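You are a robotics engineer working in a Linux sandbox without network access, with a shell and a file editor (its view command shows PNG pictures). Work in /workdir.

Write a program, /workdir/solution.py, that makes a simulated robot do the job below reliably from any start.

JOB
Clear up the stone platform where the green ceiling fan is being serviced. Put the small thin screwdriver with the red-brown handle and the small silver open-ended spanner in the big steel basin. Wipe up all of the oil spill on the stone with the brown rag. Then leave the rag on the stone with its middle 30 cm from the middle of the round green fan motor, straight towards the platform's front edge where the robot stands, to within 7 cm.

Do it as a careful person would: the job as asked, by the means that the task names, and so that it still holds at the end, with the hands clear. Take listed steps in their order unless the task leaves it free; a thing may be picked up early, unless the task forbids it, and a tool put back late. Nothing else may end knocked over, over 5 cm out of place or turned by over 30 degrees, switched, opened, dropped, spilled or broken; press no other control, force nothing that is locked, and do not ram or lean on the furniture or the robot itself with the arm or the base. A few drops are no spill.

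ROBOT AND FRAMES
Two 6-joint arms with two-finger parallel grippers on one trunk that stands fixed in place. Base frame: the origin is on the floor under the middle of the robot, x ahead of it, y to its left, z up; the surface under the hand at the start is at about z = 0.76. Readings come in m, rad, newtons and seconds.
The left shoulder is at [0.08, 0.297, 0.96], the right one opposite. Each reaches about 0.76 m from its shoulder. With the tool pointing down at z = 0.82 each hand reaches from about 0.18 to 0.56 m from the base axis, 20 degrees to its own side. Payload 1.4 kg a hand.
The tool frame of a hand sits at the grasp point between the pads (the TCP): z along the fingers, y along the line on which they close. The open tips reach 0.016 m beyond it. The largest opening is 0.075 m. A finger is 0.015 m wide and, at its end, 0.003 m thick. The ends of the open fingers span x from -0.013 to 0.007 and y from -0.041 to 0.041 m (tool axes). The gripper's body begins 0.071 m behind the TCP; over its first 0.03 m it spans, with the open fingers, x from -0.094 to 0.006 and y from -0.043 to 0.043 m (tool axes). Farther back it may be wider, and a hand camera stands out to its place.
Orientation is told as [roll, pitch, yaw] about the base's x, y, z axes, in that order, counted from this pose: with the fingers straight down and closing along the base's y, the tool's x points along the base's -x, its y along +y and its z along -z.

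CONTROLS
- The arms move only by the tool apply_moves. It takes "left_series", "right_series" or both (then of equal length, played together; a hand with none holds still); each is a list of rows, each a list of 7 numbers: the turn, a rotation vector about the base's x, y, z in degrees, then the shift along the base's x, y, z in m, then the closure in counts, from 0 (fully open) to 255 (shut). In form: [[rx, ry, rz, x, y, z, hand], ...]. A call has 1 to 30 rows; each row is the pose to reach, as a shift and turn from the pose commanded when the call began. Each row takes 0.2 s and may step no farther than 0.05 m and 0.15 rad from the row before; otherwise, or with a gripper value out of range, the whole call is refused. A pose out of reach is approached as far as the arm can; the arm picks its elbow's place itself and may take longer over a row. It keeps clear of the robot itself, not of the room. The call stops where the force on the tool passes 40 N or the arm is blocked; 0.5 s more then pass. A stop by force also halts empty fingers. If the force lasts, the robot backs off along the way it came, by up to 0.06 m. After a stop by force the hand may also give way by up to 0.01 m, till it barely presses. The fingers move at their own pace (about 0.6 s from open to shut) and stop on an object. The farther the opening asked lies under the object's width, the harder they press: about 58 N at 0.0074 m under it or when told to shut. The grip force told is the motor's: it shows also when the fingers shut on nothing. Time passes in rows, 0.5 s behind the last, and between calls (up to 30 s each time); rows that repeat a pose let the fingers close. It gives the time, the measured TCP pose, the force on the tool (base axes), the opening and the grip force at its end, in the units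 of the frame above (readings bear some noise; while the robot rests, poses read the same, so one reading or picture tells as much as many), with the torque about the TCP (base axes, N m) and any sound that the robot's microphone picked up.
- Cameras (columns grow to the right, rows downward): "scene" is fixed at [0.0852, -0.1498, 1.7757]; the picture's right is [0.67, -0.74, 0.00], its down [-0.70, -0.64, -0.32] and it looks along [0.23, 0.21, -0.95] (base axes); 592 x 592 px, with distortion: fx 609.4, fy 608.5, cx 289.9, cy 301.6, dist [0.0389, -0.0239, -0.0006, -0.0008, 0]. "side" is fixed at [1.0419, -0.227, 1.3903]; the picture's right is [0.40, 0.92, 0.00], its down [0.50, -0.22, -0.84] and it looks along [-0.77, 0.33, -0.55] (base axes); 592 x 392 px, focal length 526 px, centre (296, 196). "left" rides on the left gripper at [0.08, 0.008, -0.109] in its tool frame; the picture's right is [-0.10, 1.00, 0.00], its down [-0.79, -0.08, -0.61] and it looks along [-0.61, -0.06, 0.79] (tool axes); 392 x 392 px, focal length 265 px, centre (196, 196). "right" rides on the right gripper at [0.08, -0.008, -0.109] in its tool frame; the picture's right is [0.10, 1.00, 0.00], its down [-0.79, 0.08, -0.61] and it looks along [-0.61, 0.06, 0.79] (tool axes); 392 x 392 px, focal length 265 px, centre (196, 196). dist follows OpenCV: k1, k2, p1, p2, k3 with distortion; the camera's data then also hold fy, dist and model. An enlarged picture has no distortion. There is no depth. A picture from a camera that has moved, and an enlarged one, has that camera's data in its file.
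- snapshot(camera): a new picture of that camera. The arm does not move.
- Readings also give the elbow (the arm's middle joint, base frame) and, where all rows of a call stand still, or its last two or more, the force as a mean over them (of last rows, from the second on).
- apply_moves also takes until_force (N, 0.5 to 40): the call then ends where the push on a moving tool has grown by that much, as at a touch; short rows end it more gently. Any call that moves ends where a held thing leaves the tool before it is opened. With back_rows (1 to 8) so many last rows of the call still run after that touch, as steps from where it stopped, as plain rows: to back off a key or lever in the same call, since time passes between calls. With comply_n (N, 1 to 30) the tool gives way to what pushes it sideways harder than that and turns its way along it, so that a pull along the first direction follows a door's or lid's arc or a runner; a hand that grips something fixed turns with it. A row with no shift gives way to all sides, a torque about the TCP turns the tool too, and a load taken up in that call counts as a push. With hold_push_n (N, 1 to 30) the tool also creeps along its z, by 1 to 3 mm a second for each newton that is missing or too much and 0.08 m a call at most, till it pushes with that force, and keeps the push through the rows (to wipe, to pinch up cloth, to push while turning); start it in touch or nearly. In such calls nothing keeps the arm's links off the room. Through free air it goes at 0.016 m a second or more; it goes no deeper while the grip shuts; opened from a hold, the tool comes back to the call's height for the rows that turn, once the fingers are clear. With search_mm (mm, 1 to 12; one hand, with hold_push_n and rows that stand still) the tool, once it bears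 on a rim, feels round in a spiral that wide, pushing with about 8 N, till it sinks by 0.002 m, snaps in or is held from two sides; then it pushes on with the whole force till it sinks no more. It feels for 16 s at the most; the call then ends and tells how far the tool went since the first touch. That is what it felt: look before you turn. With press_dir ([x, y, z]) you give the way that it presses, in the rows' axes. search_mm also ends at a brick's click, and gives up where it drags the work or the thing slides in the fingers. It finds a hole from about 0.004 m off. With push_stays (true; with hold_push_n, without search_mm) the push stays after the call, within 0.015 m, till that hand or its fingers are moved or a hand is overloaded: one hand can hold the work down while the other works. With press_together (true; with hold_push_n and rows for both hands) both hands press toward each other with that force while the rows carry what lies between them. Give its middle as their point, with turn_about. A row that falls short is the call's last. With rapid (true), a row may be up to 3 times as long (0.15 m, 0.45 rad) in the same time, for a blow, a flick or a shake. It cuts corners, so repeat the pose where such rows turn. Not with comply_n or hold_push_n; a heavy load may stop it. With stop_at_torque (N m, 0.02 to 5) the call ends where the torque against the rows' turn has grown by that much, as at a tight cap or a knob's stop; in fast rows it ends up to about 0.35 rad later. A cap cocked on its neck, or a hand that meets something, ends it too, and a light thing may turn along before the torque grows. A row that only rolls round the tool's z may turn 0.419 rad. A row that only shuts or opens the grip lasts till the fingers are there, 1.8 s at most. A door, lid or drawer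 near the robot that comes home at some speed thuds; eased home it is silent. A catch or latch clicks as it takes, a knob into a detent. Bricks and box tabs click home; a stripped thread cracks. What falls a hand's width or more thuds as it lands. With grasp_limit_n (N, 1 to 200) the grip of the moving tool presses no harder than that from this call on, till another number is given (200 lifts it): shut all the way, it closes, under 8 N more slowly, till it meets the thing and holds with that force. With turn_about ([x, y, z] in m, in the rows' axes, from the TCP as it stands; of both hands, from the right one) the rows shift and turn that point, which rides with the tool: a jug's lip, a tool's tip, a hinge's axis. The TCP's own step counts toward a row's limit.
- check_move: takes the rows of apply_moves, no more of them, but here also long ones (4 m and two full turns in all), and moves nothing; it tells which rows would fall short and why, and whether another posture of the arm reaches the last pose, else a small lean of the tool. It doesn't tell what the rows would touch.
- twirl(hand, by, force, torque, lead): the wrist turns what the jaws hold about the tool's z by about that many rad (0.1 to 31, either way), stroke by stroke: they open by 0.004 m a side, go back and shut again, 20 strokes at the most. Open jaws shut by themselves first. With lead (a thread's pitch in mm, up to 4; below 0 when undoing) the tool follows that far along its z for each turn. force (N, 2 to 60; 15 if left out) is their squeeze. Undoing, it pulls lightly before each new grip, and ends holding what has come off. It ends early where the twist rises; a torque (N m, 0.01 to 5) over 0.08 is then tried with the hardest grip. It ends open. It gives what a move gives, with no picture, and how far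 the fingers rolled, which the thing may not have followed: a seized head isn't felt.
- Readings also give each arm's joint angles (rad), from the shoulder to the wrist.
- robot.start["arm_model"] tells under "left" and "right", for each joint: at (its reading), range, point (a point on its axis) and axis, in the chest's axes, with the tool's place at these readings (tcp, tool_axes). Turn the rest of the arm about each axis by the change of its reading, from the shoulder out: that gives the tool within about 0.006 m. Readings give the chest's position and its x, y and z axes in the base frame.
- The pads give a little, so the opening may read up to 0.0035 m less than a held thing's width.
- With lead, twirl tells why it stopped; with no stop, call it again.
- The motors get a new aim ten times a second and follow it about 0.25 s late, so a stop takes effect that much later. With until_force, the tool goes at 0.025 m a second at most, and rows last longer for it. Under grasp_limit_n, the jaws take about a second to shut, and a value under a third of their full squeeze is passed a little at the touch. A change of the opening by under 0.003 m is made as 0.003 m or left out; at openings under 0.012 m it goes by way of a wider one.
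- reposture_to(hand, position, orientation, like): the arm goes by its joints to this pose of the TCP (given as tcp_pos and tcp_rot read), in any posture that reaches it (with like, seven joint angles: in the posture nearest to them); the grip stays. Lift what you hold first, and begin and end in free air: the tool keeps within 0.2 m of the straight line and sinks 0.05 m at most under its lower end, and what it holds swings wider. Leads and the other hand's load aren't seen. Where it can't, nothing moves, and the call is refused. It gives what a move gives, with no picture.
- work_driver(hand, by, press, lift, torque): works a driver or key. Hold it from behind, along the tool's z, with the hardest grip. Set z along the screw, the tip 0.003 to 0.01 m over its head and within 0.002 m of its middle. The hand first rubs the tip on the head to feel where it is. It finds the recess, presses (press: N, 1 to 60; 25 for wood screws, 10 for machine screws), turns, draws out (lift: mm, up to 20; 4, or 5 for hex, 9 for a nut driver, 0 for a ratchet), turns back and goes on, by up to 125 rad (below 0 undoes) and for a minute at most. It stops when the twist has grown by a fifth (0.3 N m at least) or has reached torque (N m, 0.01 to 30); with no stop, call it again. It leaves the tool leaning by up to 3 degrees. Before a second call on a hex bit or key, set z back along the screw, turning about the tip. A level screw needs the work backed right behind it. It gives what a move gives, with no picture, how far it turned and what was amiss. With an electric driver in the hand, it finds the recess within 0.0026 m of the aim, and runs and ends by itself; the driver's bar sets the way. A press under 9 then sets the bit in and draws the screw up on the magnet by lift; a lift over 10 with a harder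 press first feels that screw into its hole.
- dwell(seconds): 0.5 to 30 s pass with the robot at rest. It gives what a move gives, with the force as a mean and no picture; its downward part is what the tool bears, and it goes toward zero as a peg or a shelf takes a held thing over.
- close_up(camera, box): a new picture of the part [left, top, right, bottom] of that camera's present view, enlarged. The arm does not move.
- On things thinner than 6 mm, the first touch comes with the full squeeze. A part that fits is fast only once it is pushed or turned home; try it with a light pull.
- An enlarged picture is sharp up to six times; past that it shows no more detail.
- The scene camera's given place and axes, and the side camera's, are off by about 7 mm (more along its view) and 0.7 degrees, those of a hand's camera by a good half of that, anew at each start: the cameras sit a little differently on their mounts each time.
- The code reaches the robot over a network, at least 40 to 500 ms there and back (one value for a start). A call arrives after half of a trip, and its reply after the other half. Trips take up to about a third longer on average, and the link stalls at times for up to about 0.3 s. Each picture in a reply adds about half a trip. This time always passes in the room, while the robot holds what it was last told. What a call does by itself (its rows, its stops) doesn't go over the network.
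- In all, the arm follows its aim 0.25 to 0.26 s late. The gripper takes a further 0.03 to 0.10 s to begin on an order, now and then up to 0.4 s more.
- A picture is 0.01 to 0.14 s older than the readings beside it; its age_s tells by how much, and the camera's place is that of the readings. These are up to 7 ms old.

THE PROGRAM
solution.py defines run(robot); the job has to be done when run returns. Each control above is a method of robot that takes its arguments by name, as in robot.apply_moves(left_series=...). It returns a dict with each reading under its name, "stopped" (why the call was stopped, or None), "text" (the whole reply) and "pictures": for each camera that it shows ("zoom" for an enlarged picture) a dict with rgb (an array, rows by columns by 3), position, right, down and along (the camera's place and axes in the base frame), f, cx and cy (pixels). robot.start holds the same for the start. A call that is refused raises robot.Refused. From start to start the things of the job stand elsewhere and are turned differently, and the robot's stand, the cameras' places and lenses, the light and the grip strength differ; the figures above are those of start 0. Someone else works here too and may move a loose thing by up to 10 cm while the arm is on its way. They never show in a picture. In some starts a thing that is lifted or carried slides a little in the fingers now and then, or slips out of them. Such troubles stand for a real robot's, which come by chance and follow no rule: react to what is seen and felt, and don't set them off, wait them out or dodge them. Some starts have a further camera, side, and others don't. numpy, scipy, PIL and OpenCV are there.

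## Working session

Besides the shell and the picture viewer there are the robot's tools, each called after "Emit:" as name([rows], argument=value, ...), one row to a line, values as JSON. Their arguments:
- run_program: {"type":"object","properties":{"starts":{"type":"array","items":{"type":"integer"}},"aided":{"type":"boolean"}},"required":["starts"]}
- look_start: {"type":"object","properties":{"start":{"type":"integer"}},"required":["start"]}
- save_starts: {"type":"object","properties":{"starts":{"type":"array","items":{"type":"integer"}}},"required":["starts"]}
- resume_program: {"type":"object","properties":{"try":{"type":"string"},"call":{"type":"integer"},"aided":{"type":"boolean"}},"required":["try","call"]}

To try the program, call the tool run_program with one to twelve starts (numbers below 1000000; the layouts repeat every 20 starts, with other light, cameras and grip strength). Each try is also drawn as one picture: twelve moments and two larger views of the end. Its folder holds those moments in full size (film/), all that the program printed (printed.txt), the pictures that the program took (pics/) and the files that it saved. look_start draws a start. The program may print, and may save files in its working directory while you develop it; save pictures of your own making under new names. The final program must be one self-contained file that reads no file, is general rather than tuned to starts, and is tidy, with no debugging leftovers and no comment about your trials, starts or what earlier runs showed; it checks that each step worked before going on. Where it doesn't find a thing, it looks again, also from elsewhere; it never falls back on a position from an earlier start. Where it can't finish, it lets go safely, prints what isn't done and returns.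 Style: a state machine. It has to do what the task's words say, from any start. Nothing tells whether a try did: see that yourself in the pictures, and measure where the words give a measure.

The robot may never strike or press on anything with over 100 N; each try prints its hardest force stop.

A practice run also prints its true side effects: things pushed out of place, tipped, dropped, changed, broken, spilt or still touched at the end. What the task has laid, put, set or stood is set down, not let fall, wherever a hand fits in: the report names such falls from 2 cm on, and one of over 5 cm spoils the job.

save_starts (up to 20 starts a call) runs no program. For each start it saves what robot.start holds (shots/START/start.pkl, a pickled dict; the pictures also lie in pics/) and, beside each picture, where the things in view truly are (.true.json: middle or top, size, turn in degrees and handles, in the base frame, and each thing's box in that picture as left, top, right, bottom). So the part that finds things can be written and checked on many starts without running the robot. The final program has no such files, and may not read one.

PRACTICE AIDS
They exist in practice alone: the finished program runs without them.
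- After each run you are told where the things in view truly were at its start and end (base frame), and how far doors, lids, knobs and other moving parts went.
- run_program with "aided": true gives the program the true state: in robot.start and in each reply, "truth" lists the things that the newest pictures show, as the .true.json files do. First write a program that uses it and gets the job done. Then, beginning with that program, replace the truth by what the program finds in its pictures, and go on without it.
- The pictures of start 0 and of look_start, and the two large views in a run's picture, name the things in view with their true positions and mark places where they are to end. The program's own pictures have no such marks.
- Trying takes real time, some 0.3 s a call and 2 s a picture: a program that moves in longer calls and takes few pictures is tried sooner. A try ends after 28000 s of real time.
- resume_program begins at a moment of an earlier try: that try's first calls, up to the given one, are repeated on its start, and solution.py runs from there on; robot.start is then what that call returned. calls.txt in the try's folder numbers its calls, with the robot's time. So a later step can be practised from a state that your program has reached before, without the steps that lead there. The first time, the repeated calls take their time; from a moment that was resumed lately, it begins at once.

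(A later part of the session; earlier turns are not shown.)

View /workdir/dev/sheet0.png

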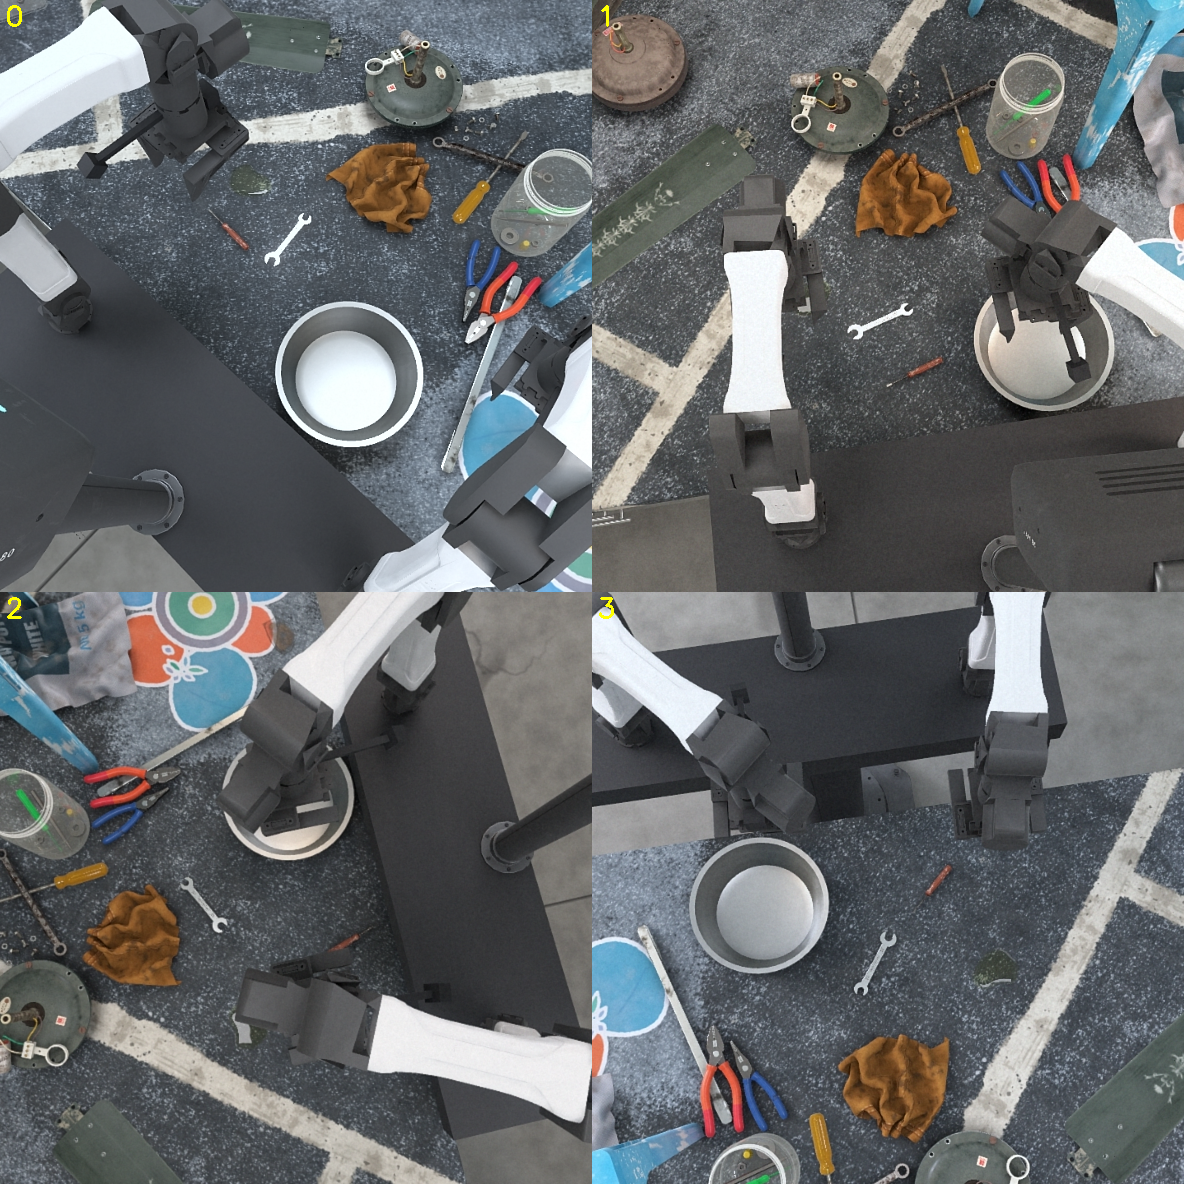

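View /workdir/dev/sheet1.png

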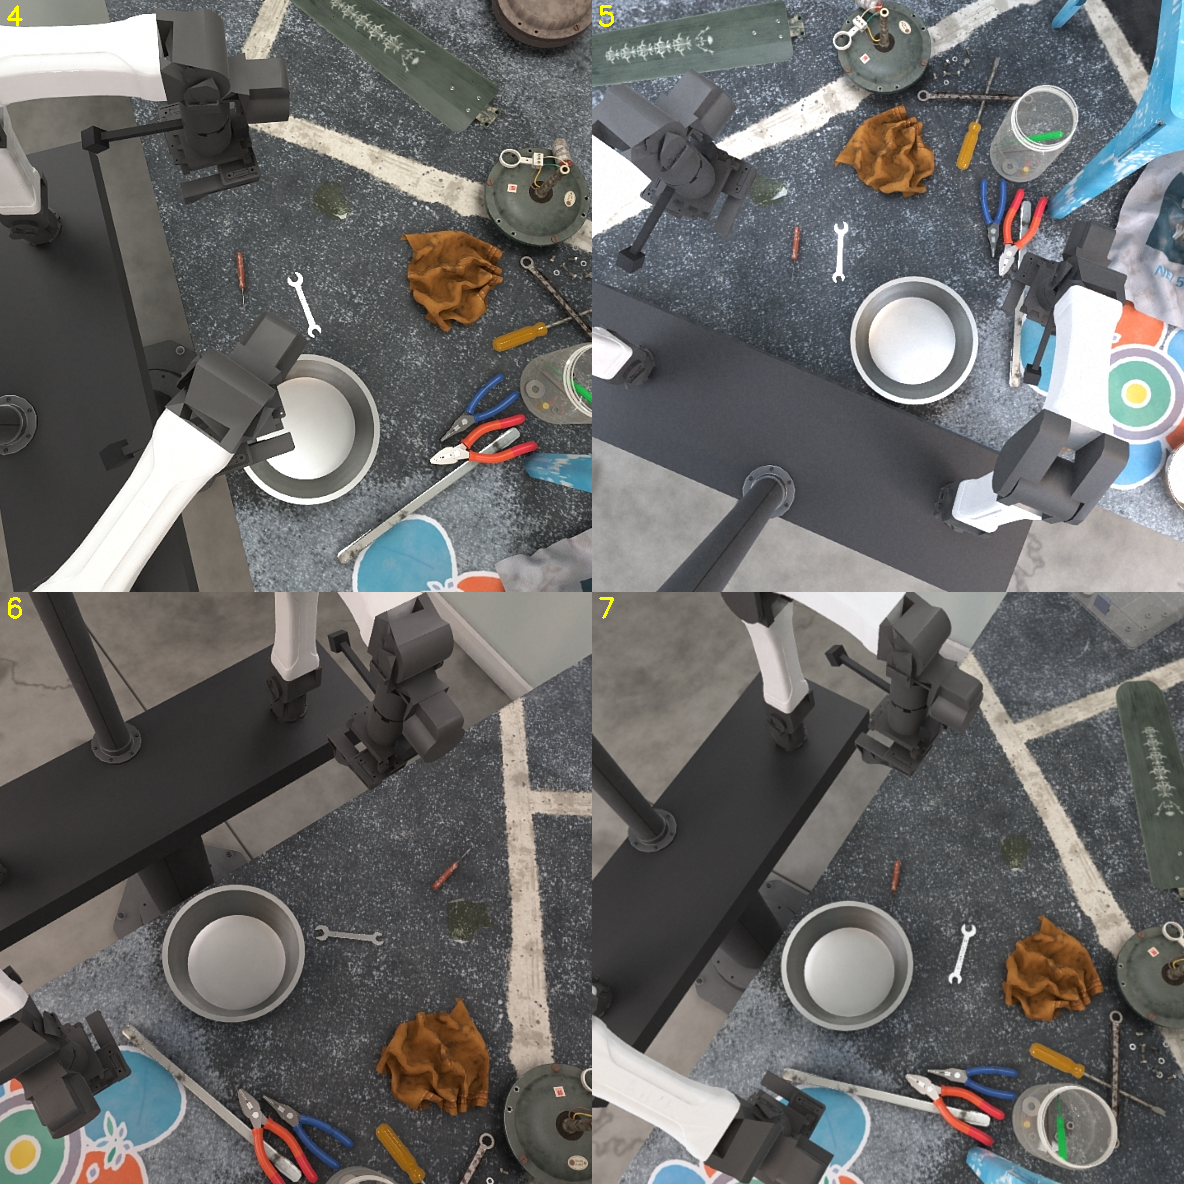

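View /workdir/dev/sheet2.png

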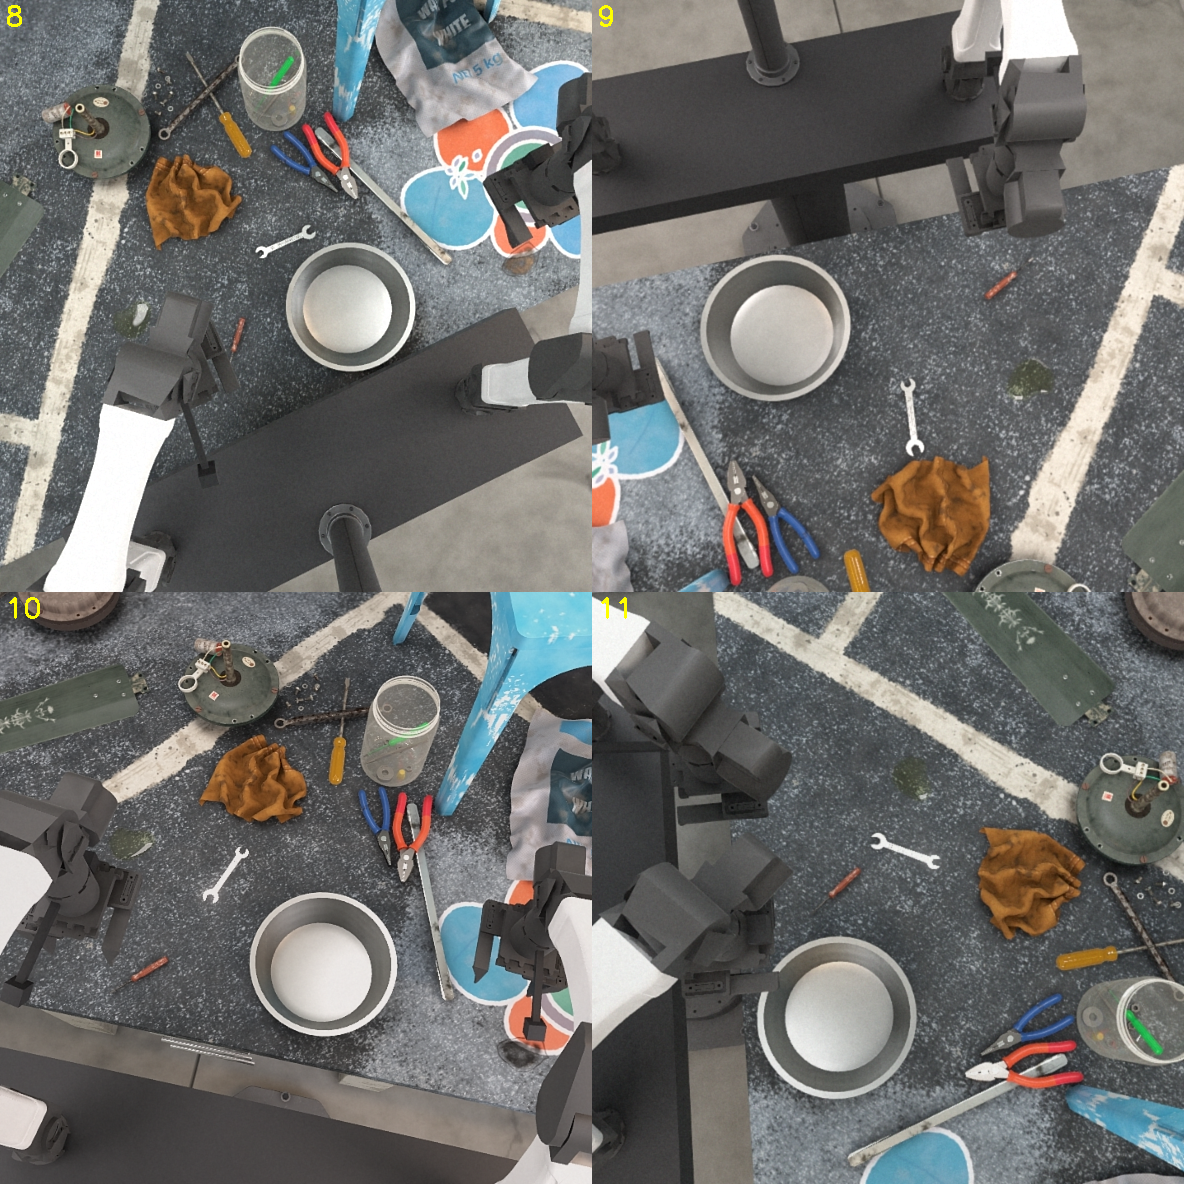

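View /workdir/dev/sheet3.png

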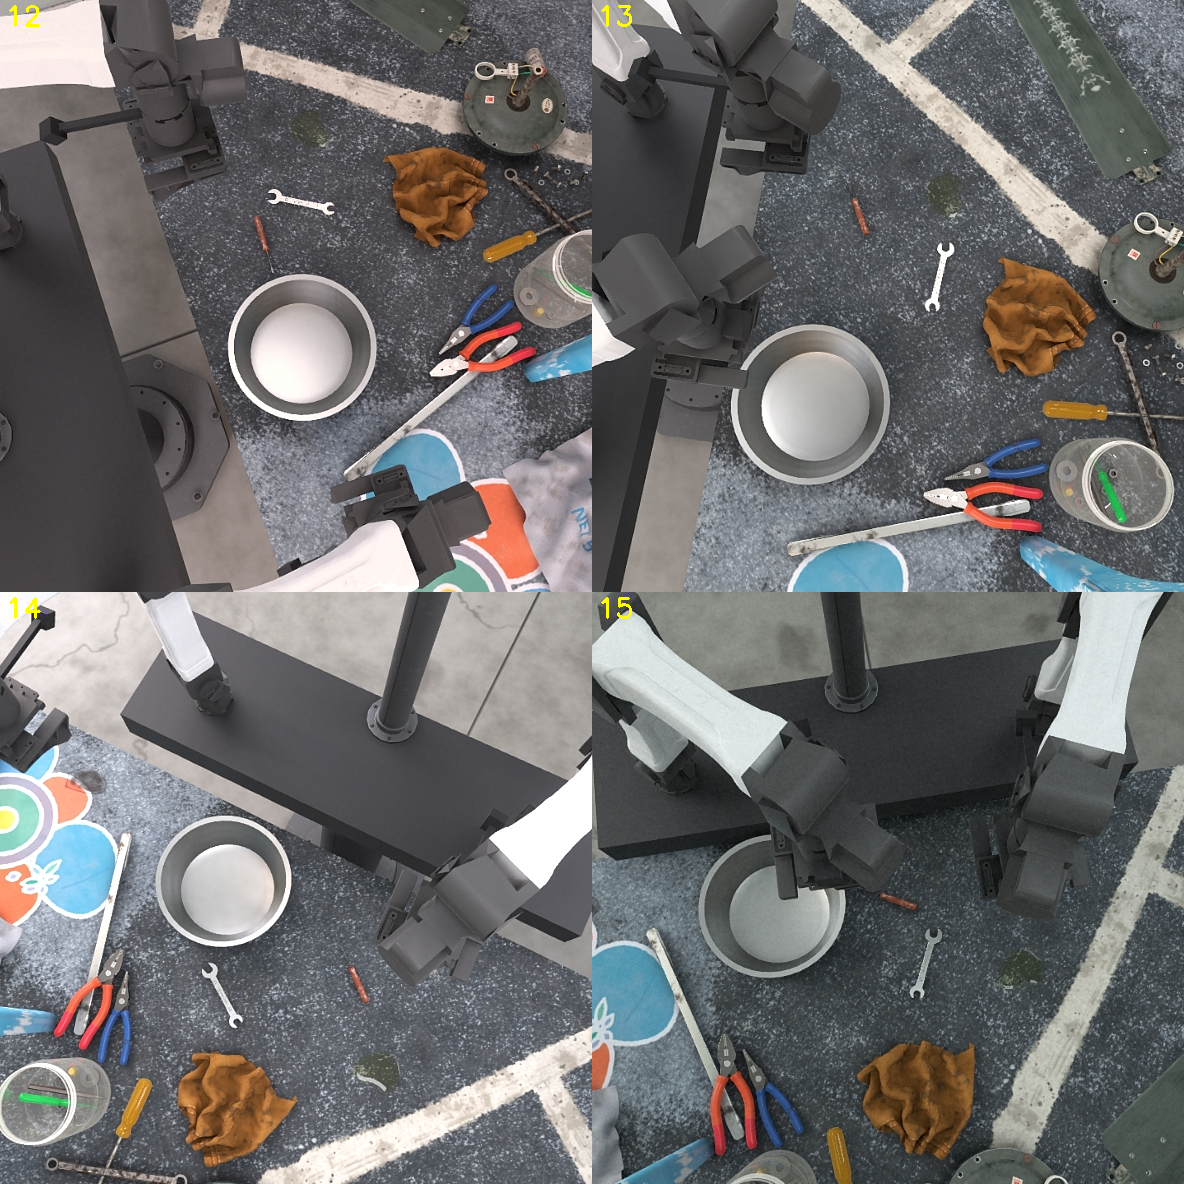

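View /workdir/dev/sheet4.png

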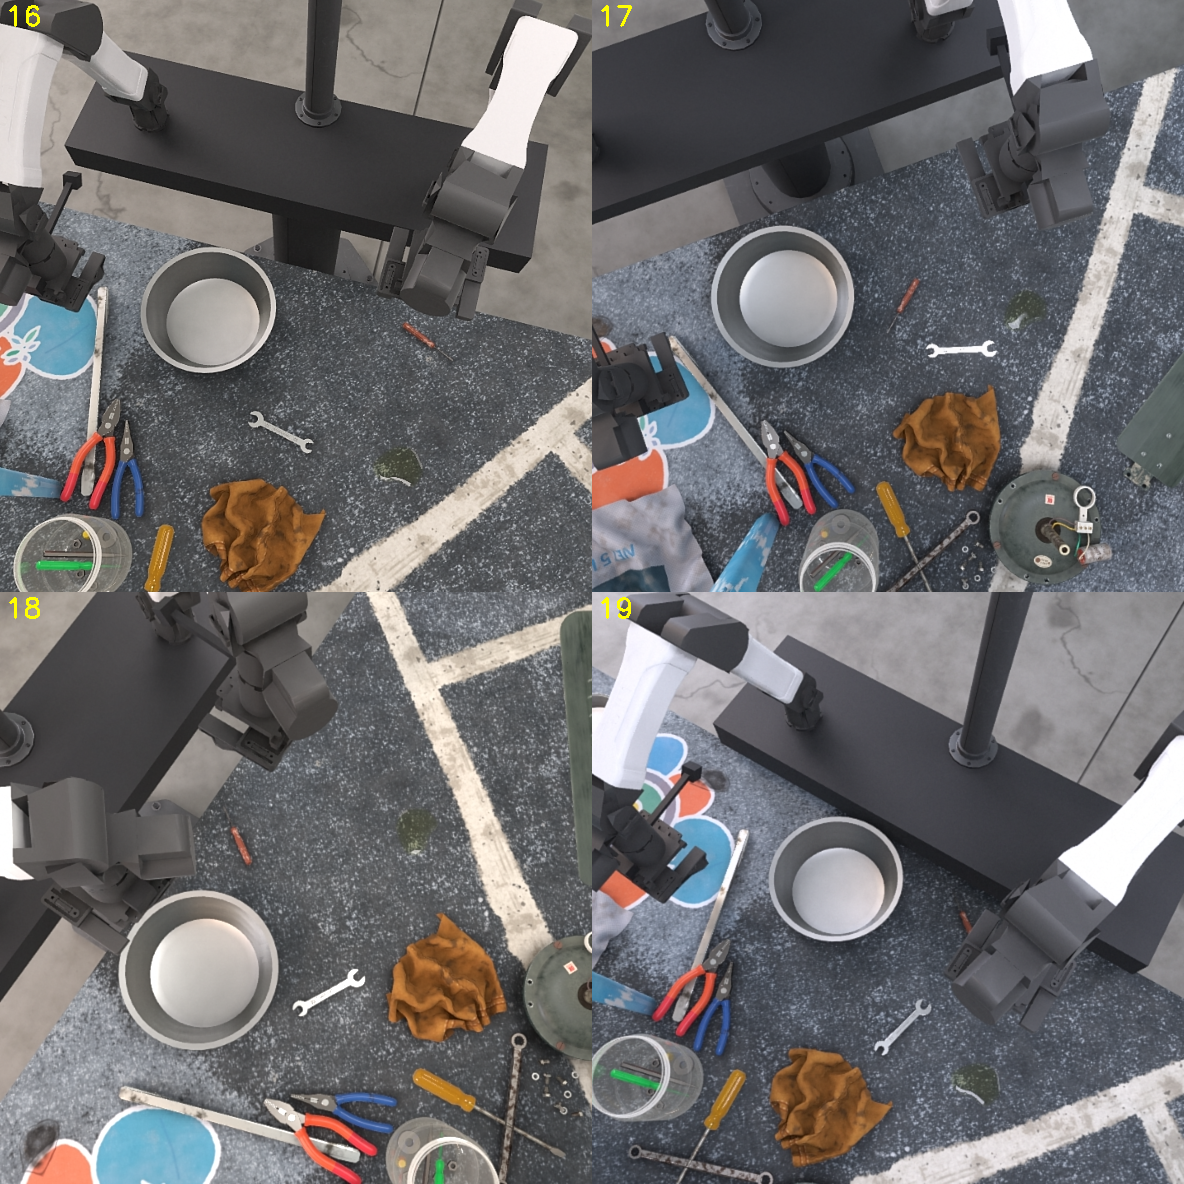

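```bash
cd /workdir; cat > dev/kin.py <<'E'
import pickle,numpy as np
from scipy.spatial.transform import Rotation as Ro
from scipy.optimize import least_squares
R0=np.diag([-1.,1,-1])
class Arm:
    def __init__(s,start,side):
        m=start['arm_model'][side]
        s.c=np.array(start['chest position']); 
        s.idx=[i for i in range(7) if np.linalg.norm(m['axis'][i])>0.5]
        s.at=np.array(m['at'])[s.idx]; s.rng=np.array(m['range'])[s.idx]
        s.pt=np.array(m['point'])[s.idx]+s.c; s.ax=np.array(m['axis'])[s.idx]; s.ax/=np.linalg.norm(s.ax,axis=1)[:,None]
        s.tcp=np.array(m['tcp'])+s.c; s.R=np.array(m['tool_axes']).T
    def fk(s,q,full=False):
        R=np.eye(3);t=np.zeros(3);pts=[]
        for i in range(6):
            pts.append(R@s.pt[i]+t)
            r=Ro.from_rotvec(s.ax[i]*(q[i]-s.at[i])).as_matrix()
            t=t+R@(s.pt[i]-r@s.pt[i]);R=R@r
        if full: return R@s.tcp+t,R@s.R,pts
        return R@s.tcp+t,R@s.R
    def ik(s,p,R,q0=None):
        q0=s.at if q0 is None else q0
        def f(q):
            a,b=s.fk(q); return np.r_[a-p,0.2*Ro.from_matrix(b@R.T).as_rotvec()]
        r=least_squares(f,np.clip(q0,s.rng[:,0]+1e-3,s.rng[:,1]-1e-3),bounds=(s.rng[:,0],s.rng[:,1]))
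        return r.x,np.linalg.norm(r.fun)
def rot(r,p,y): return Ro.from_euler('xyz',[r,p,y]).as_matrix()@R0
if __name__=='__main__':
    d=pickle.load(open('shots/0/start.pkl','rb'))
    A=Arm(d,'left')
    print(A.fk(A.at,True))
    for x,y in [(0.617,0.1),(0.617,0),(0.717,0.15),(0.717,0),(0.767,0.15),(0.767,0.0),(0.57,-0.054),(0.458,-0.131),(0.29,-0.18),(0.39,-0.18),(0.44,-0.03),(0.216,0.143),(0.232,0.089),(0.5,0.3),(0.65,0.35),(0.64,0.24),(0.577,0.17)]:
        az=np.arctan2(y-0.3,x-0.06)
        for tilt in range(0,90,3):
            q,e=A.ik(np.array([x,y,0.778]),rot(0,-np.radians(tilt),az))
            if e<1e-4: break
        print(x,y,'r',round(np.hypot(x-0.06,y-0.3),3),'tilt',tilt,q.round(2),e)
E
python3 dev/kin.py; python3 - <<'E'
import json
for s in range(20):
    for c in ['scene','side','left','right']:
        t=json.load(open(f'/workdir/shots/{s}/pics/000_{c}.true.json'))['things']
        if s==1 or s==8: print(s,c,[x['name'] for x in t])
import pickle
for s in range(20):
    d=pickle.load(open(f'/workdir/shots/{s}/start.pkl','rb'))
    print(s,d['pictures']['side']['position'],d['pictures']['side']['along'],d['chest position'],d['pictures']['left']['f'],d['pictures']['left'].get('dist'),d['pictures']['scene']['dist'])
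E
```

```text
(array([0.2927, 0.2646, 1.0261]), array([[-1.0e+00,  2.8e-03,  7.0e-04],
       [ 2.8e-03,  1.0e+00,  4.9e-03],
       [-7.0e-04,  4.9e-03, -1.0e+00]]), [array([0.0598, 0.3   , 0.9192]), array([0.0796, 0.2974, 0.9601]), array([0.0901, 0.296 , 1.2239]), array([0.3366, 0.2636, 1.2665]), array([0.3758, 0.2585, 1.1925]), array([0.3366, 0.2638, 1.1572])])
0.617 0.1 r 0.592 tilt 27 [ 0.34  1.26  0.66  0.75  1.57 -0.  ] 2.1725624230005607e-09
0.617 0 r 0.633 tilt 36 [ 0.49  1.33  0.58  0.6   1.57 -0.  ] 2.0877118059390893e-11
0.717 0.15 r 0.674 tilt 45 [ 0.22  1.49  0.34  0.53  1.57 -0.  ] 1.1674694281108417e-09
0.717 0 r 0.722 tilt 63 [ 0.43  1.48  0.57 -0.    1.57 -0.  ] 6.666644871393617e-10
0.767 0.15 r 0.723 tilt 63 [ 0.21  1.48  0.55  0.    1.57 -0.  ] 6.310088101637456e-11
0.767 0.0 r 0.768 tilt 87 [ 0.4   1.81  0.24 -0.43  1.57 -0.  ] 0.009449148934943382
0.57 -0.054 r 0.621 tilt 33 [ 0.61  1.32  0.58  0.67  1.57 -0.  ] 4.621614348568325e-10
0.458 -0.131 r 0.587 tilt 24 [ 0.82  1.34  0.49  0.89  1.57 -0.  ] 3.745621409383658e-12
0.29 -0.18 r 0.532 tilt 12 [ 1.12  1.29  0.57  1.07  1.57 -0.  ] 4.292490033743658e-10
0.39 -0.18 r 0.582 tilt 24 [ 0.97  1.29  0.6   0.84  1.57 -0.  ] 1.4822110151626336e-11
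0.44 -0.03 r 0.503 tilt 6 [ 0.71  1.25  0.64  1.14  1.57 -0.  ] 1.3560548904845245e-09
0.216 0.143 r 0.221 tilt 0 [ 0.79  0.32  2.36  0.46  1.57 -0.  ] 4.457382472024129e-11
0.232 0.089 r 0.272 tilt 0 [ 0.89  0.46  2.13  0.55  1.57 -0.  ] 1.6419181148948813e-08
0.5 0.3 r 0.44 tilt 0 [-0.    1.02  1.11  1.01  1.57  0.  ] 1.4550551422176332e-08
0.65 0.35 r 0.592 tilt 27 [-0.08  1.26  0.66  0.75  1.57  0.  ] 3.4781786953284504e-09
0.64 0.24 r 0.583 tilt 24 [ 0.1   1.3   0.58  0.85  1.57 -0.  ] 2.49547379087415e-11
0.577 0.17 r 0.533 tilt 12 [ 0.25  1.3   0.55  1.09  1.57 -0.  ] 2.433106820710693e-08
1 scene ['small spanner', 'steel basin', 'small screwdriver', 'brown rag', 'platform middle', 'pry bar', 'blue pliers', 'red pliers', 'blue pliers handle', 'red pliers handle']
1 side ['small spanner', 'steel basin', 'small screwdriver', 'brown rag', 'platform middle', 'pry bar', 'blue pliers', 'red pliers', 'blue pliers handle', 'red pliers handle']
1 left ['small spanner', 'steel basin', 'small screwdriver', 'brown rag', 'platform middle', 'pry bar', 'blue pliers', 'red pliers', 'blue pliers handle', 'red pliers handle']
1 right ['small spanner', 'steel basin', 'small screwdriver', 'brown rag', 'platform middle', 'pry bar', 'blue pliers', 'red pliers', 'blue pliers handle', 'red pliers handle']
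8 scene ['small spanner', 'steel basin', 'small screwdriver', 'brown rag', 'platform middle', 'pry bar', 'red pliers handle', 'red pliers']
8 side ['small spanner', 'steel basin', 'small screwdriver', 'brown rag', 'platform middle', 'pry bar', 'red pliers handle', 'red pliers']
8 left ['small spanner', 'steel basin', 'small screwdriver', 'brown rag', 'platform middle', 'pry bar', 'red pliers handle', 'red pliers']
8 right ['small spanner', 'steel basin', 'small screwdriver', 'brown rag', 'platform middle', 'pry bar', 'red pliers handle', 'red pliers']
0 [ 1.0419 -0.227   1.3903] [-0.7681  0.3336 -0.5465] [-0.0002, 0.0, 0.9601] 265.1 None [ 0.0389 -0.0239 -0.0006 -0.0008  0.    ]
1 [ 0.472  -0.5849  1.4829] [-0.1308  0.6802 -0.7213] [-0.0002, -0.0001, 0.96] 265.1 None [ 0.0389 -0.0239 -0.0006 -0.0008  0.    ]
2 [1.0135 0.0565 1.4206] [-0.779  -0.0357 -0.626 ] [-0.0, 0.0, 0.96] 265.1 None [ 0.0389 -0.0239 -0.0006 -0.0008  0.    ]
3 [ 0.9404 -0.2845  1.5315] [-0.5933  0.3411 -0.7291] [-0.0001, 0.0001, 0.96] 265.1 None [ 0.0389 -0.0239 -0.0006 -0.0008  0.    ]
4 [1.0182 0.2786 1.5151] [-0.6694 -0.2326 -0.7055] [-0.0, 0.0, 0.9599] 265.1 None [ 0.0389 -0.0239 -0.0006 -0.0008  0.    ]
5 [0.8021 0.2229 1.6602] [-0.5569 -0.1832 -0.8101] [0.0, -0.0001, 0.9601] 265.1 None [ 0.0389 -0.0239 -0.0006 -0.0008  0.    ]
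6 [0.6923 0.6025 1.6697] [-0.1987 -0.5165 -0.8329] [0.0001, -0.0, 0.9598] 265.1 None [ 0.0389 -0.0239 -0.0006 -0.0008  0.    ]
7 [ 1.1154 -0.1115  1.5056] [-0.7136  0.2654 -0.6483] [0.0001, -0.0001, 0.9601] 265.1 None [ 0.0389 -0.0239 -0.0006 -0.0008  0.    ]
8 [ 0.7913 -0.3925  1.6573] [-0.4932  0.3709 -0.7869] [0.0, -0.0, 0.9601] 265.1 None [ 0.0389 -0.0239 -0.0006 -0.0008  0.    ]
9 [0.8976 0.59   1.5076] [-0.5085 -0.5365 -0.6734] [-0.0, 0.0, 0.96] 265.1 None [ 0.0389 -0.0239 -0.0006 -0.0008  0.    ]
10 [ 0.9351 -0.6039  1.8524] [-0.4158  0.532  -0.7376] [0.0, -0.0001, 0.96] 265.1 None [ 0.0389 -0.0239 -0.0006 -0.0008  0.    ]
11 [1.1334 0.0915 1.4138] [-0.8012 -0.0739 -0.5938] [-0.0, 0.0001, 0.9601] 265.1 None [ 0.0389 -0.0239 -0.0006 -0.0008  0.    ]
12 [ 1.1351 -0.1945  1.5073] [-0.687   0.3293 -0.6477] [-0.0001, 0.0001, 0.96] 265.1 None [ 0.0389 -0.0239 -0.0006 -0.0008  0.    ]
13 [0.8614 0.37   1.6442] [-0.4685 -0.3439 -0.8137] [-0.0002, -0.0001, 0.9599] 265.1 None [ 0.0389 -0.0239 -0.0006 -0.0008  0.    ]
14 [ 1.3277 -0.3503  1.7347] [-0.7387  0.23   -0.6336] [-0.0002, 0.0001, 0.96] 265.1 None [ 0.0389 -0.0239 -0.0006 -0.0008  0.    ]
15 [1.2175 0.4428 1.6361] [-0.7264 -0.3459 -0.5939] [0.0, -0.0, 0.96] 265.1 None [ 0.0389 -0.0239 -0.0006 -0.0008  0.    ]
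16 [ 0.82   -0.4235  1.557 ] [-0.4643  0.5231 -0.7147] [0.0001, 0.0001, 0.96] 265.1 None [ 0.0389 -0.0239 -0.0006 -0.0008  0.    ]
17 [ 1.0261 -0.2339  1.5341] [-0.6437  0.328  -0.6915] [-0.0, 0.0001, 0.96] 265.1 None [ 0.0389 -0.0239 -0.0006 -0.0008  0.    ]
18 [ 1.1808 -0.2832  1.7858] [-0.617   0.2774 -0.7364] [-0.0, -0.0001, 0.9601] 265.1 None [ 0.0389 -0.0239 -0.0006 -0.0008  0.    ]
19 [ 0.4186 -0.4287  1.6812] [-0.1388  0.5474 -0.8253] [0.0001, -0.0001, 0.9599] 265.1 None [ 0.0389 -0.0239 -0.0006 -0.0008  0.    ]
```

```bash
cd /workdir; python3 - <<'E'
import pickle,numpy as np,cv2
ims=[];l=[]
for s in range(20):
    d=pickle.load(open(f'shots/{s}/start.pkl','rb'))
    im=cv2.resize(d['pictures']['side']['rgb'],None,fx=.6,fy=.6,interpolation=cv2.INTER_AREA)
    cv2.putText(im,str(s),(5,25),0,0.9,(255,255,0),2)
    ims.append(im)
a=np.vstack([np.hstack(ims[4*k:4*k+4]) for k in range(5)])
cv2.imwrite('dev/side.png',a[:,:,::-1])
E
```

```text
(no output)
```

View /workdir/dev/side.png

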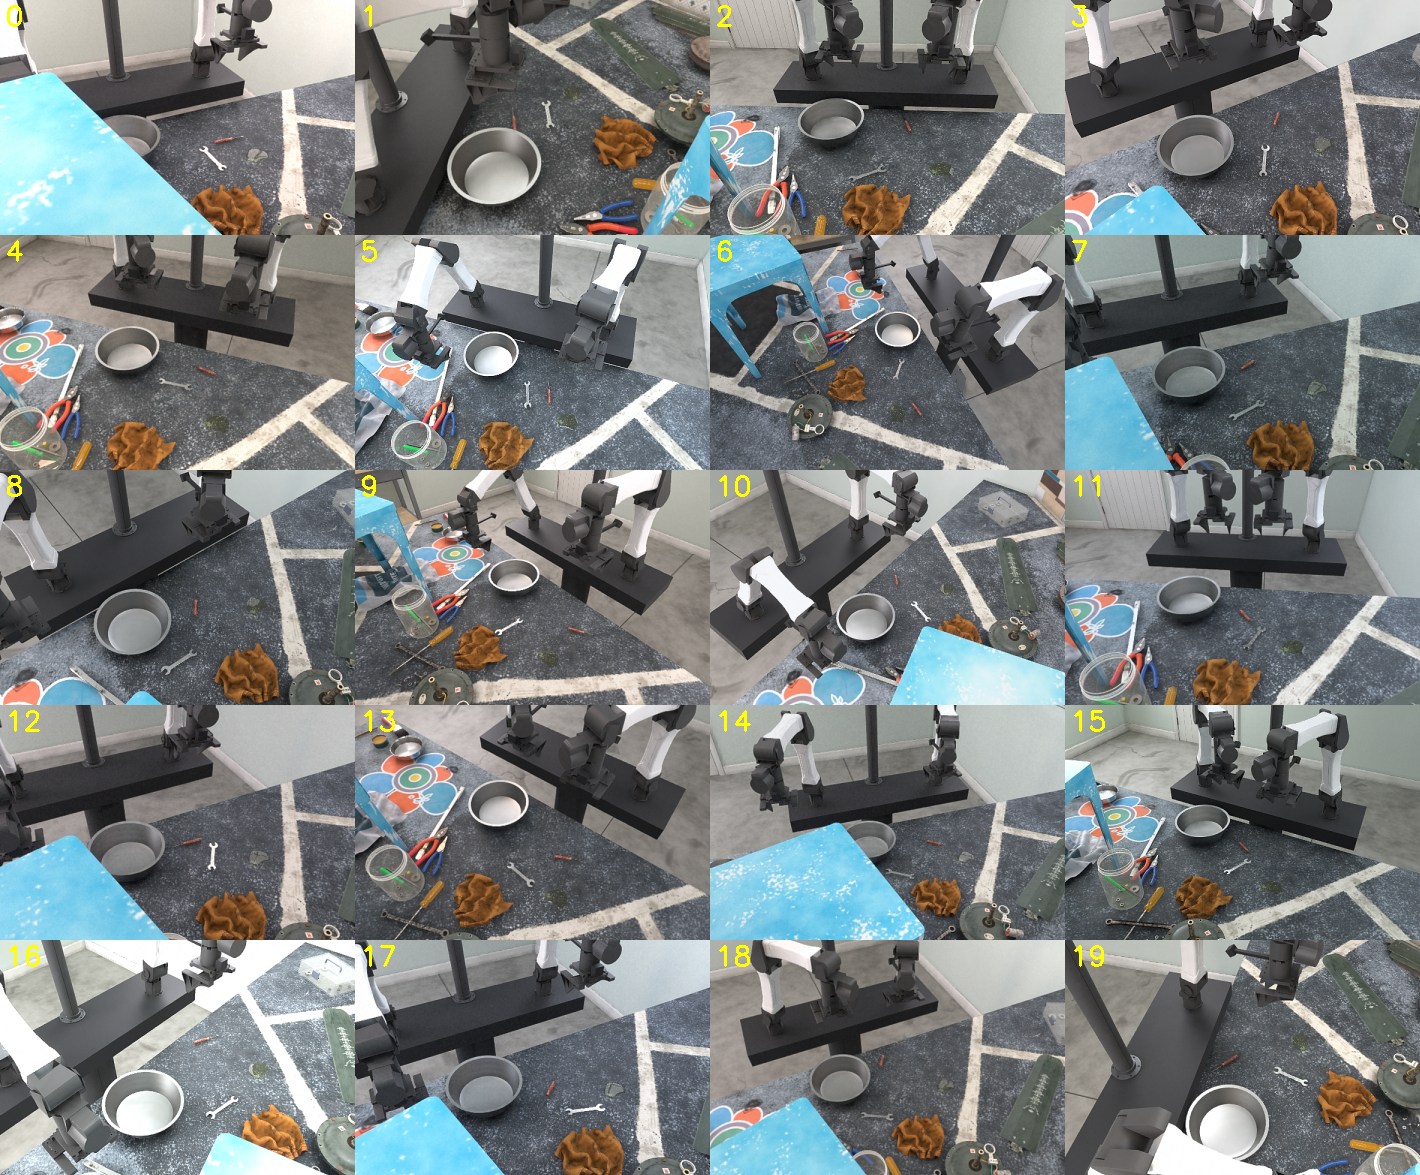

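```bash
cd /workdir; cat > solution.py <<'E'
import numpy as np, time, pickle
from scipy.spatial.transform import Rotation as Ro
R0=np.diag([-1.,1,-1])
def pose(r,s): return np.array(r[s+'_tcp_pos']),Ro.from_euler('xyz',r[s+'_tcp_rot']).as_matrix()@R0
def rot(r,p,y): return Ro.from_euler('xyz',[r,p,y]).as_matrix()@R0
def run(robot):
    st={'r':robot.start}
    def go(s,p,R,g=0,**k):
        p0,Rc=pose(st['r'],s)
        d=np.array(p)-p0; w=Ro.from_matrix(R@Rc.T).as_rotvec()
        n=int(max(np.linalg.norm(d)/0.035,np.linalg.norm(w)/0.12))+1
        rows=[list(np.degrees(w)*i/n)+list(d*i/n)+[g] for i in range(1,n+1)]
        t=time.time()
        st['r']=robot.apply_moves(**{s+'_series':rows},**k)
        print('GO',s,p,n,time.time()-t,list(st['r']['pictures']),[k for k in st['r']]);print(st['r']['text'])
    go('right',[0.25,-0.42,1.03],rot(0,0,-0.4))
    go('left',[0.22,0.55,1.03],rot(0,0,0.9))
    r=robot.snapshot(camera='scene'); print(r['text'])
    r=robot.close_up(camera='scene',box=[180,120,330,270]); print(r['text'],{k:v for k,v in r['pictures']['zoom'].items() if k!='rgb'},r['pictures']['zoom']['rgb'].shape)
    print(robot.check_move(left_series=[[0,0,0,0.6,-0.3,-0.2,0]]))
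    go('left',[0.40,0.27,0.95],rot(0,0,0))
    go('left',[0.40,0.27,0.95],rot(0,0,0))
    go('left',[0.414,0.164,0.86],rot(0,0,0.12))
    go('left',[0.414,0.164,0.81],rot(0,0,0.12),g=120)
    go('left',[0.414,0.164,0.75],rot(0,0,0.12),g=120,until_force=6)
    r=robot.dwell(seconds=0.5); print(r['text']); st['r']=r
    r=robot.apply_moves(left_series=[[0,0,0,0,0,0,255]]*2); print(r['text']); st['r']=r
    go('left',[0.414,0.164,0.86],rot(0,0,0.12),g=255)
    r=robot.close_up(camera='left',box=[96,96,296,296]); print(r['text'],{k:v for k,v in r['pictures']['zoom'].items() if k!='rgb'},r['pictures']['zoom']['rgb'].shape)
E
```

```text
(no output)
```

Emit:
run_program(starts=[0], aided=true)

```text
start 0: the program ran to its end; ended at 22 s after 14 calls; force stops 0; side effects: small spanner is still touched; picture: runs/002_start0/film.png
truly, at the start (base frame, m): small spanner middle [0.414, 0.164, 0.762], turned -173.0 degrees; steel basin middle [0.29, -0.08, 0.797], turned -90.0 degrees; small screwdriver middle [0.354, 0.258, 0.765], turned 86.0 degrees; brown rag middle [0.617, 0.1, 0.774], its own corners [[0.55, 0.193, 0.761], [0.546, 0.043, 0.761], [0.664, 0.049, 0.761], [0.697, 0.115, 0.761]], 45% lying open; platform middle top [0.5, 0.3, 0.76], turned -90.0 degrees; pry bar middle [0.458, -0.237, 0.767], turned -162.0 degrees; red pliers handle middle [0.568, -0.203, 0.773], turned to -0.0 degrees (shut 0.0, open 32.0); red pliers middle [0.56, -0.18, 0.77], turned -179.0 degrees; blue pliers handle middle [0.586, -0.14, 0.766], turned to 0.0 degrees (shut 0.0, open 32.0); blue pliers middle [0.571, -0.128, 0.766], turned -159.0 degrees; wire connector middle [0.685, -0.155, 0.772], turned -90.0 degrees; old bearing middle [0.681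, -0.125, 0.769], turned -90.0 degrees; hex nut middle [0.704, -0.167, 0.767], turned -65.0 degrees; centre punch middle [0.71, -0.135, 0.802], turned 104.0 degrees; plastic jar middle [0.715, -0.133, 0.85], turned -90.0 degrees; empty sack middle [0.695, -0.486, 0.775], its own corners [[0.521, -0.368, 0.763], [0.533, -0.616, 0.76], [0.852, -0.645, 0.761], [0.883, -0.388, 0.772]], 72% lying open
truly, at the end (base frame, m): small spanner middle [0.411, 0.165, 0.837], turned -174.0 degrees; steel basin middle [0.29, -0.08, 0.797], turned -90.0 degrees; small screwdriver middle [0.354, 0.258, 0.765], turned 86.0 degrees; brown rag middle [0.617, 0.1, 0.774], its own corners [[0.55, 0.193, 0.761], [0.546, 0.043, 0.761], [0.664, 0.049, 0.761], [0.697, 0.115, 0.761]], 45% lying open; platform middle top [0.5, 0.3, 0.76], turned -90.0 degrees; cover screw middle [0.721, 0.237, 0.801], turned -90.0 degrees; blue pliers middle [0.571, -0.128, 0.766], turned -159.0 degrees; yellow screwdriver middle [0.761, -0.029, 0.77], turned 4.0 degrees; steel parts dish middle [0.27, -0.67, 0.781], turned -90.0 degrees; blue pliers handle middle [0.586, -0.14, 0.766], turned to 0.0 degrees (shut 0.0, open 32.0); brown wire middle [0.785, 0.216, 0.828]; pry bar middle [0.458, -0.237, 0.767], turned -162.0 degrees; red pliers middle [0.56, -0.18, 0.77], turned -179.0 degrees; yellow wire middle [0.793, 0.217, 0.828]; green motor shaft middle [0.793, 0.192, 0.794], turned to -0.0 degrees (shut 0.0, open 360.0); green fan motor middle [0.793, 0.192, 0.79], turned -90.0 degrees
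truly, parts that move: red pliers handle turns from 0 (shut) to 32 (open) degrees: -0 at the start, -0 to -0 on the way, -0 at the end; blue pliers handle turns from 0 (shut) to 32 (open) degrees: 0 at the start, 0 to 0 on the way, 0 at the end; green motor shaft turns from 0 (shut) to 360 (open) degrees: -0 at the start, -0 to -0 on the way, -0 at the end
0779, -0.311, 1.224]
chest position: [-0.0002, 0.0, 0.9601]
chest axes: [[1.0, 0.0, 0.0], [0.0, 1.0, 0.0], [0.0, 0.0, 1.0]]
time: 19.6
left_tcp_pos: [0.4143, 0.1638, 0.7765]
left_tcp_rot: [0.002, 0.0, 0.124]
left_wrist_force: [-2.1, 1.6, 0.5]
left_mean force: [-2.23, 1.04, 0.32]
left_moment: [0.0, 0.0, 0.0]
left_grip_width: 0.0091
left_grip_force: 57.8
left_joint angles: [0.318, 0.773, 0.0, 1.59, 0.778, 1.573, 0.443]
left_elbow: [0.254, 0.2363, 1.1491]
right_tcp_pos: [0.2501, -0.419, 1.0267]
right_tcp_rot: [-0.002, 0.007, -0.398]
right_wrist_force: [-0.9, -0.7, -1.2]
right_mean force: [0.15, 0.28, 0.08]
right_moment: [0.02, 0.0, 0.0]
right_grip_width: 0.0749
right_grip_force: 0.3
right_joint angles: [-0.531, 0.003, 0.0, 1.637, 1.508, 1.573, -0.133]
right_elbow: [0.0779, -0.311, 1.224]
left joints allow a turn about the tool's z of: [2.618, -1.571]
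chest position: [-0.0002, 0.0, 0.9601]
chest axes: [[1.0, 0.0, 0.0], [0.0, 1.0, 0.0], [0.0, 0.0, 1.0]]
GO left [0.414, 0.164, 0.86] 3 1.9290220737457275 [] ['stopped', 'text', 'time', 'left_tcp_pos', 'left_tcp_rot', 'left_wrist_force', 'left_moment', 'left_grip_width', 'left_grip_force', 'left_joint angles', 'left_elbow', 'right_tcp_pos', 'right_tcp_rot', 'right_wrist_force', 'right_moment', 'right_grip_width', 'right_grip_force', 'right_joint angles', 'right_elbow', "left joints allow a turn about the tool's z of", 'chest position', 'chest axes', 'truth', 'pictures']
time: 21.1
left_tcp_pos: [0.4128, 0.1648, 0.8513]
left_tcp_rot: [0.005, 0.007, 0.126]
left_wrist_force: [-1.8, -0.2, -3.3]
left_moment: [0.0, -0.02, -0.02]
left_grip_width: 0.0091
left_grip_force: 57.7
left_joint angles: [0.316, 0.649, 0.0, 1.48, 1.021, 1.573, 0.442]
left_elbow: [0.2311, 0.2439, 1.1699]
right_tcp_pos: [0.2501, -0.419, 1.0267]
right_tcp_rot: [-0.002, 0.007, -0.398]
right_wrist_force: [0.0, -0.3, 0.0]
right_moment: [-0.01, 0.0, 0.01]
right_grip_width: 0.0749
right_grip_force: 0.0
right_joint angles: [-0.531, 0.003, 0.0, 1.637, 1.508, 1.573, -0.133]
right_elbow: [0.0779, -0.311, 1.224]
left joints allow a turn about the tool's z of: [2.618, -1.571]
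chest position: [-0.0002, 0.0, 0.9601]
chest axes: [[1.0, 0.0, 0.0], [0.0, 1.0, 0.0], [0.0, 0.0, 1.0]]
1.96 times; it has an f, cx and cy of its own {'position': array([0.3318, 0.1632, 0.9616]), 'right': array([-0.0249,  0.9996,  0.0051]), 'down': array([0.7962, 0.0167, 0.6048]), 'along': array([ 0.6046,  0.0192, -0.7963]), 'f': 519.5, 'cx': 196.0, 'cy': 196.0, 'age_s': 0.122} (392, 392, 3)
```

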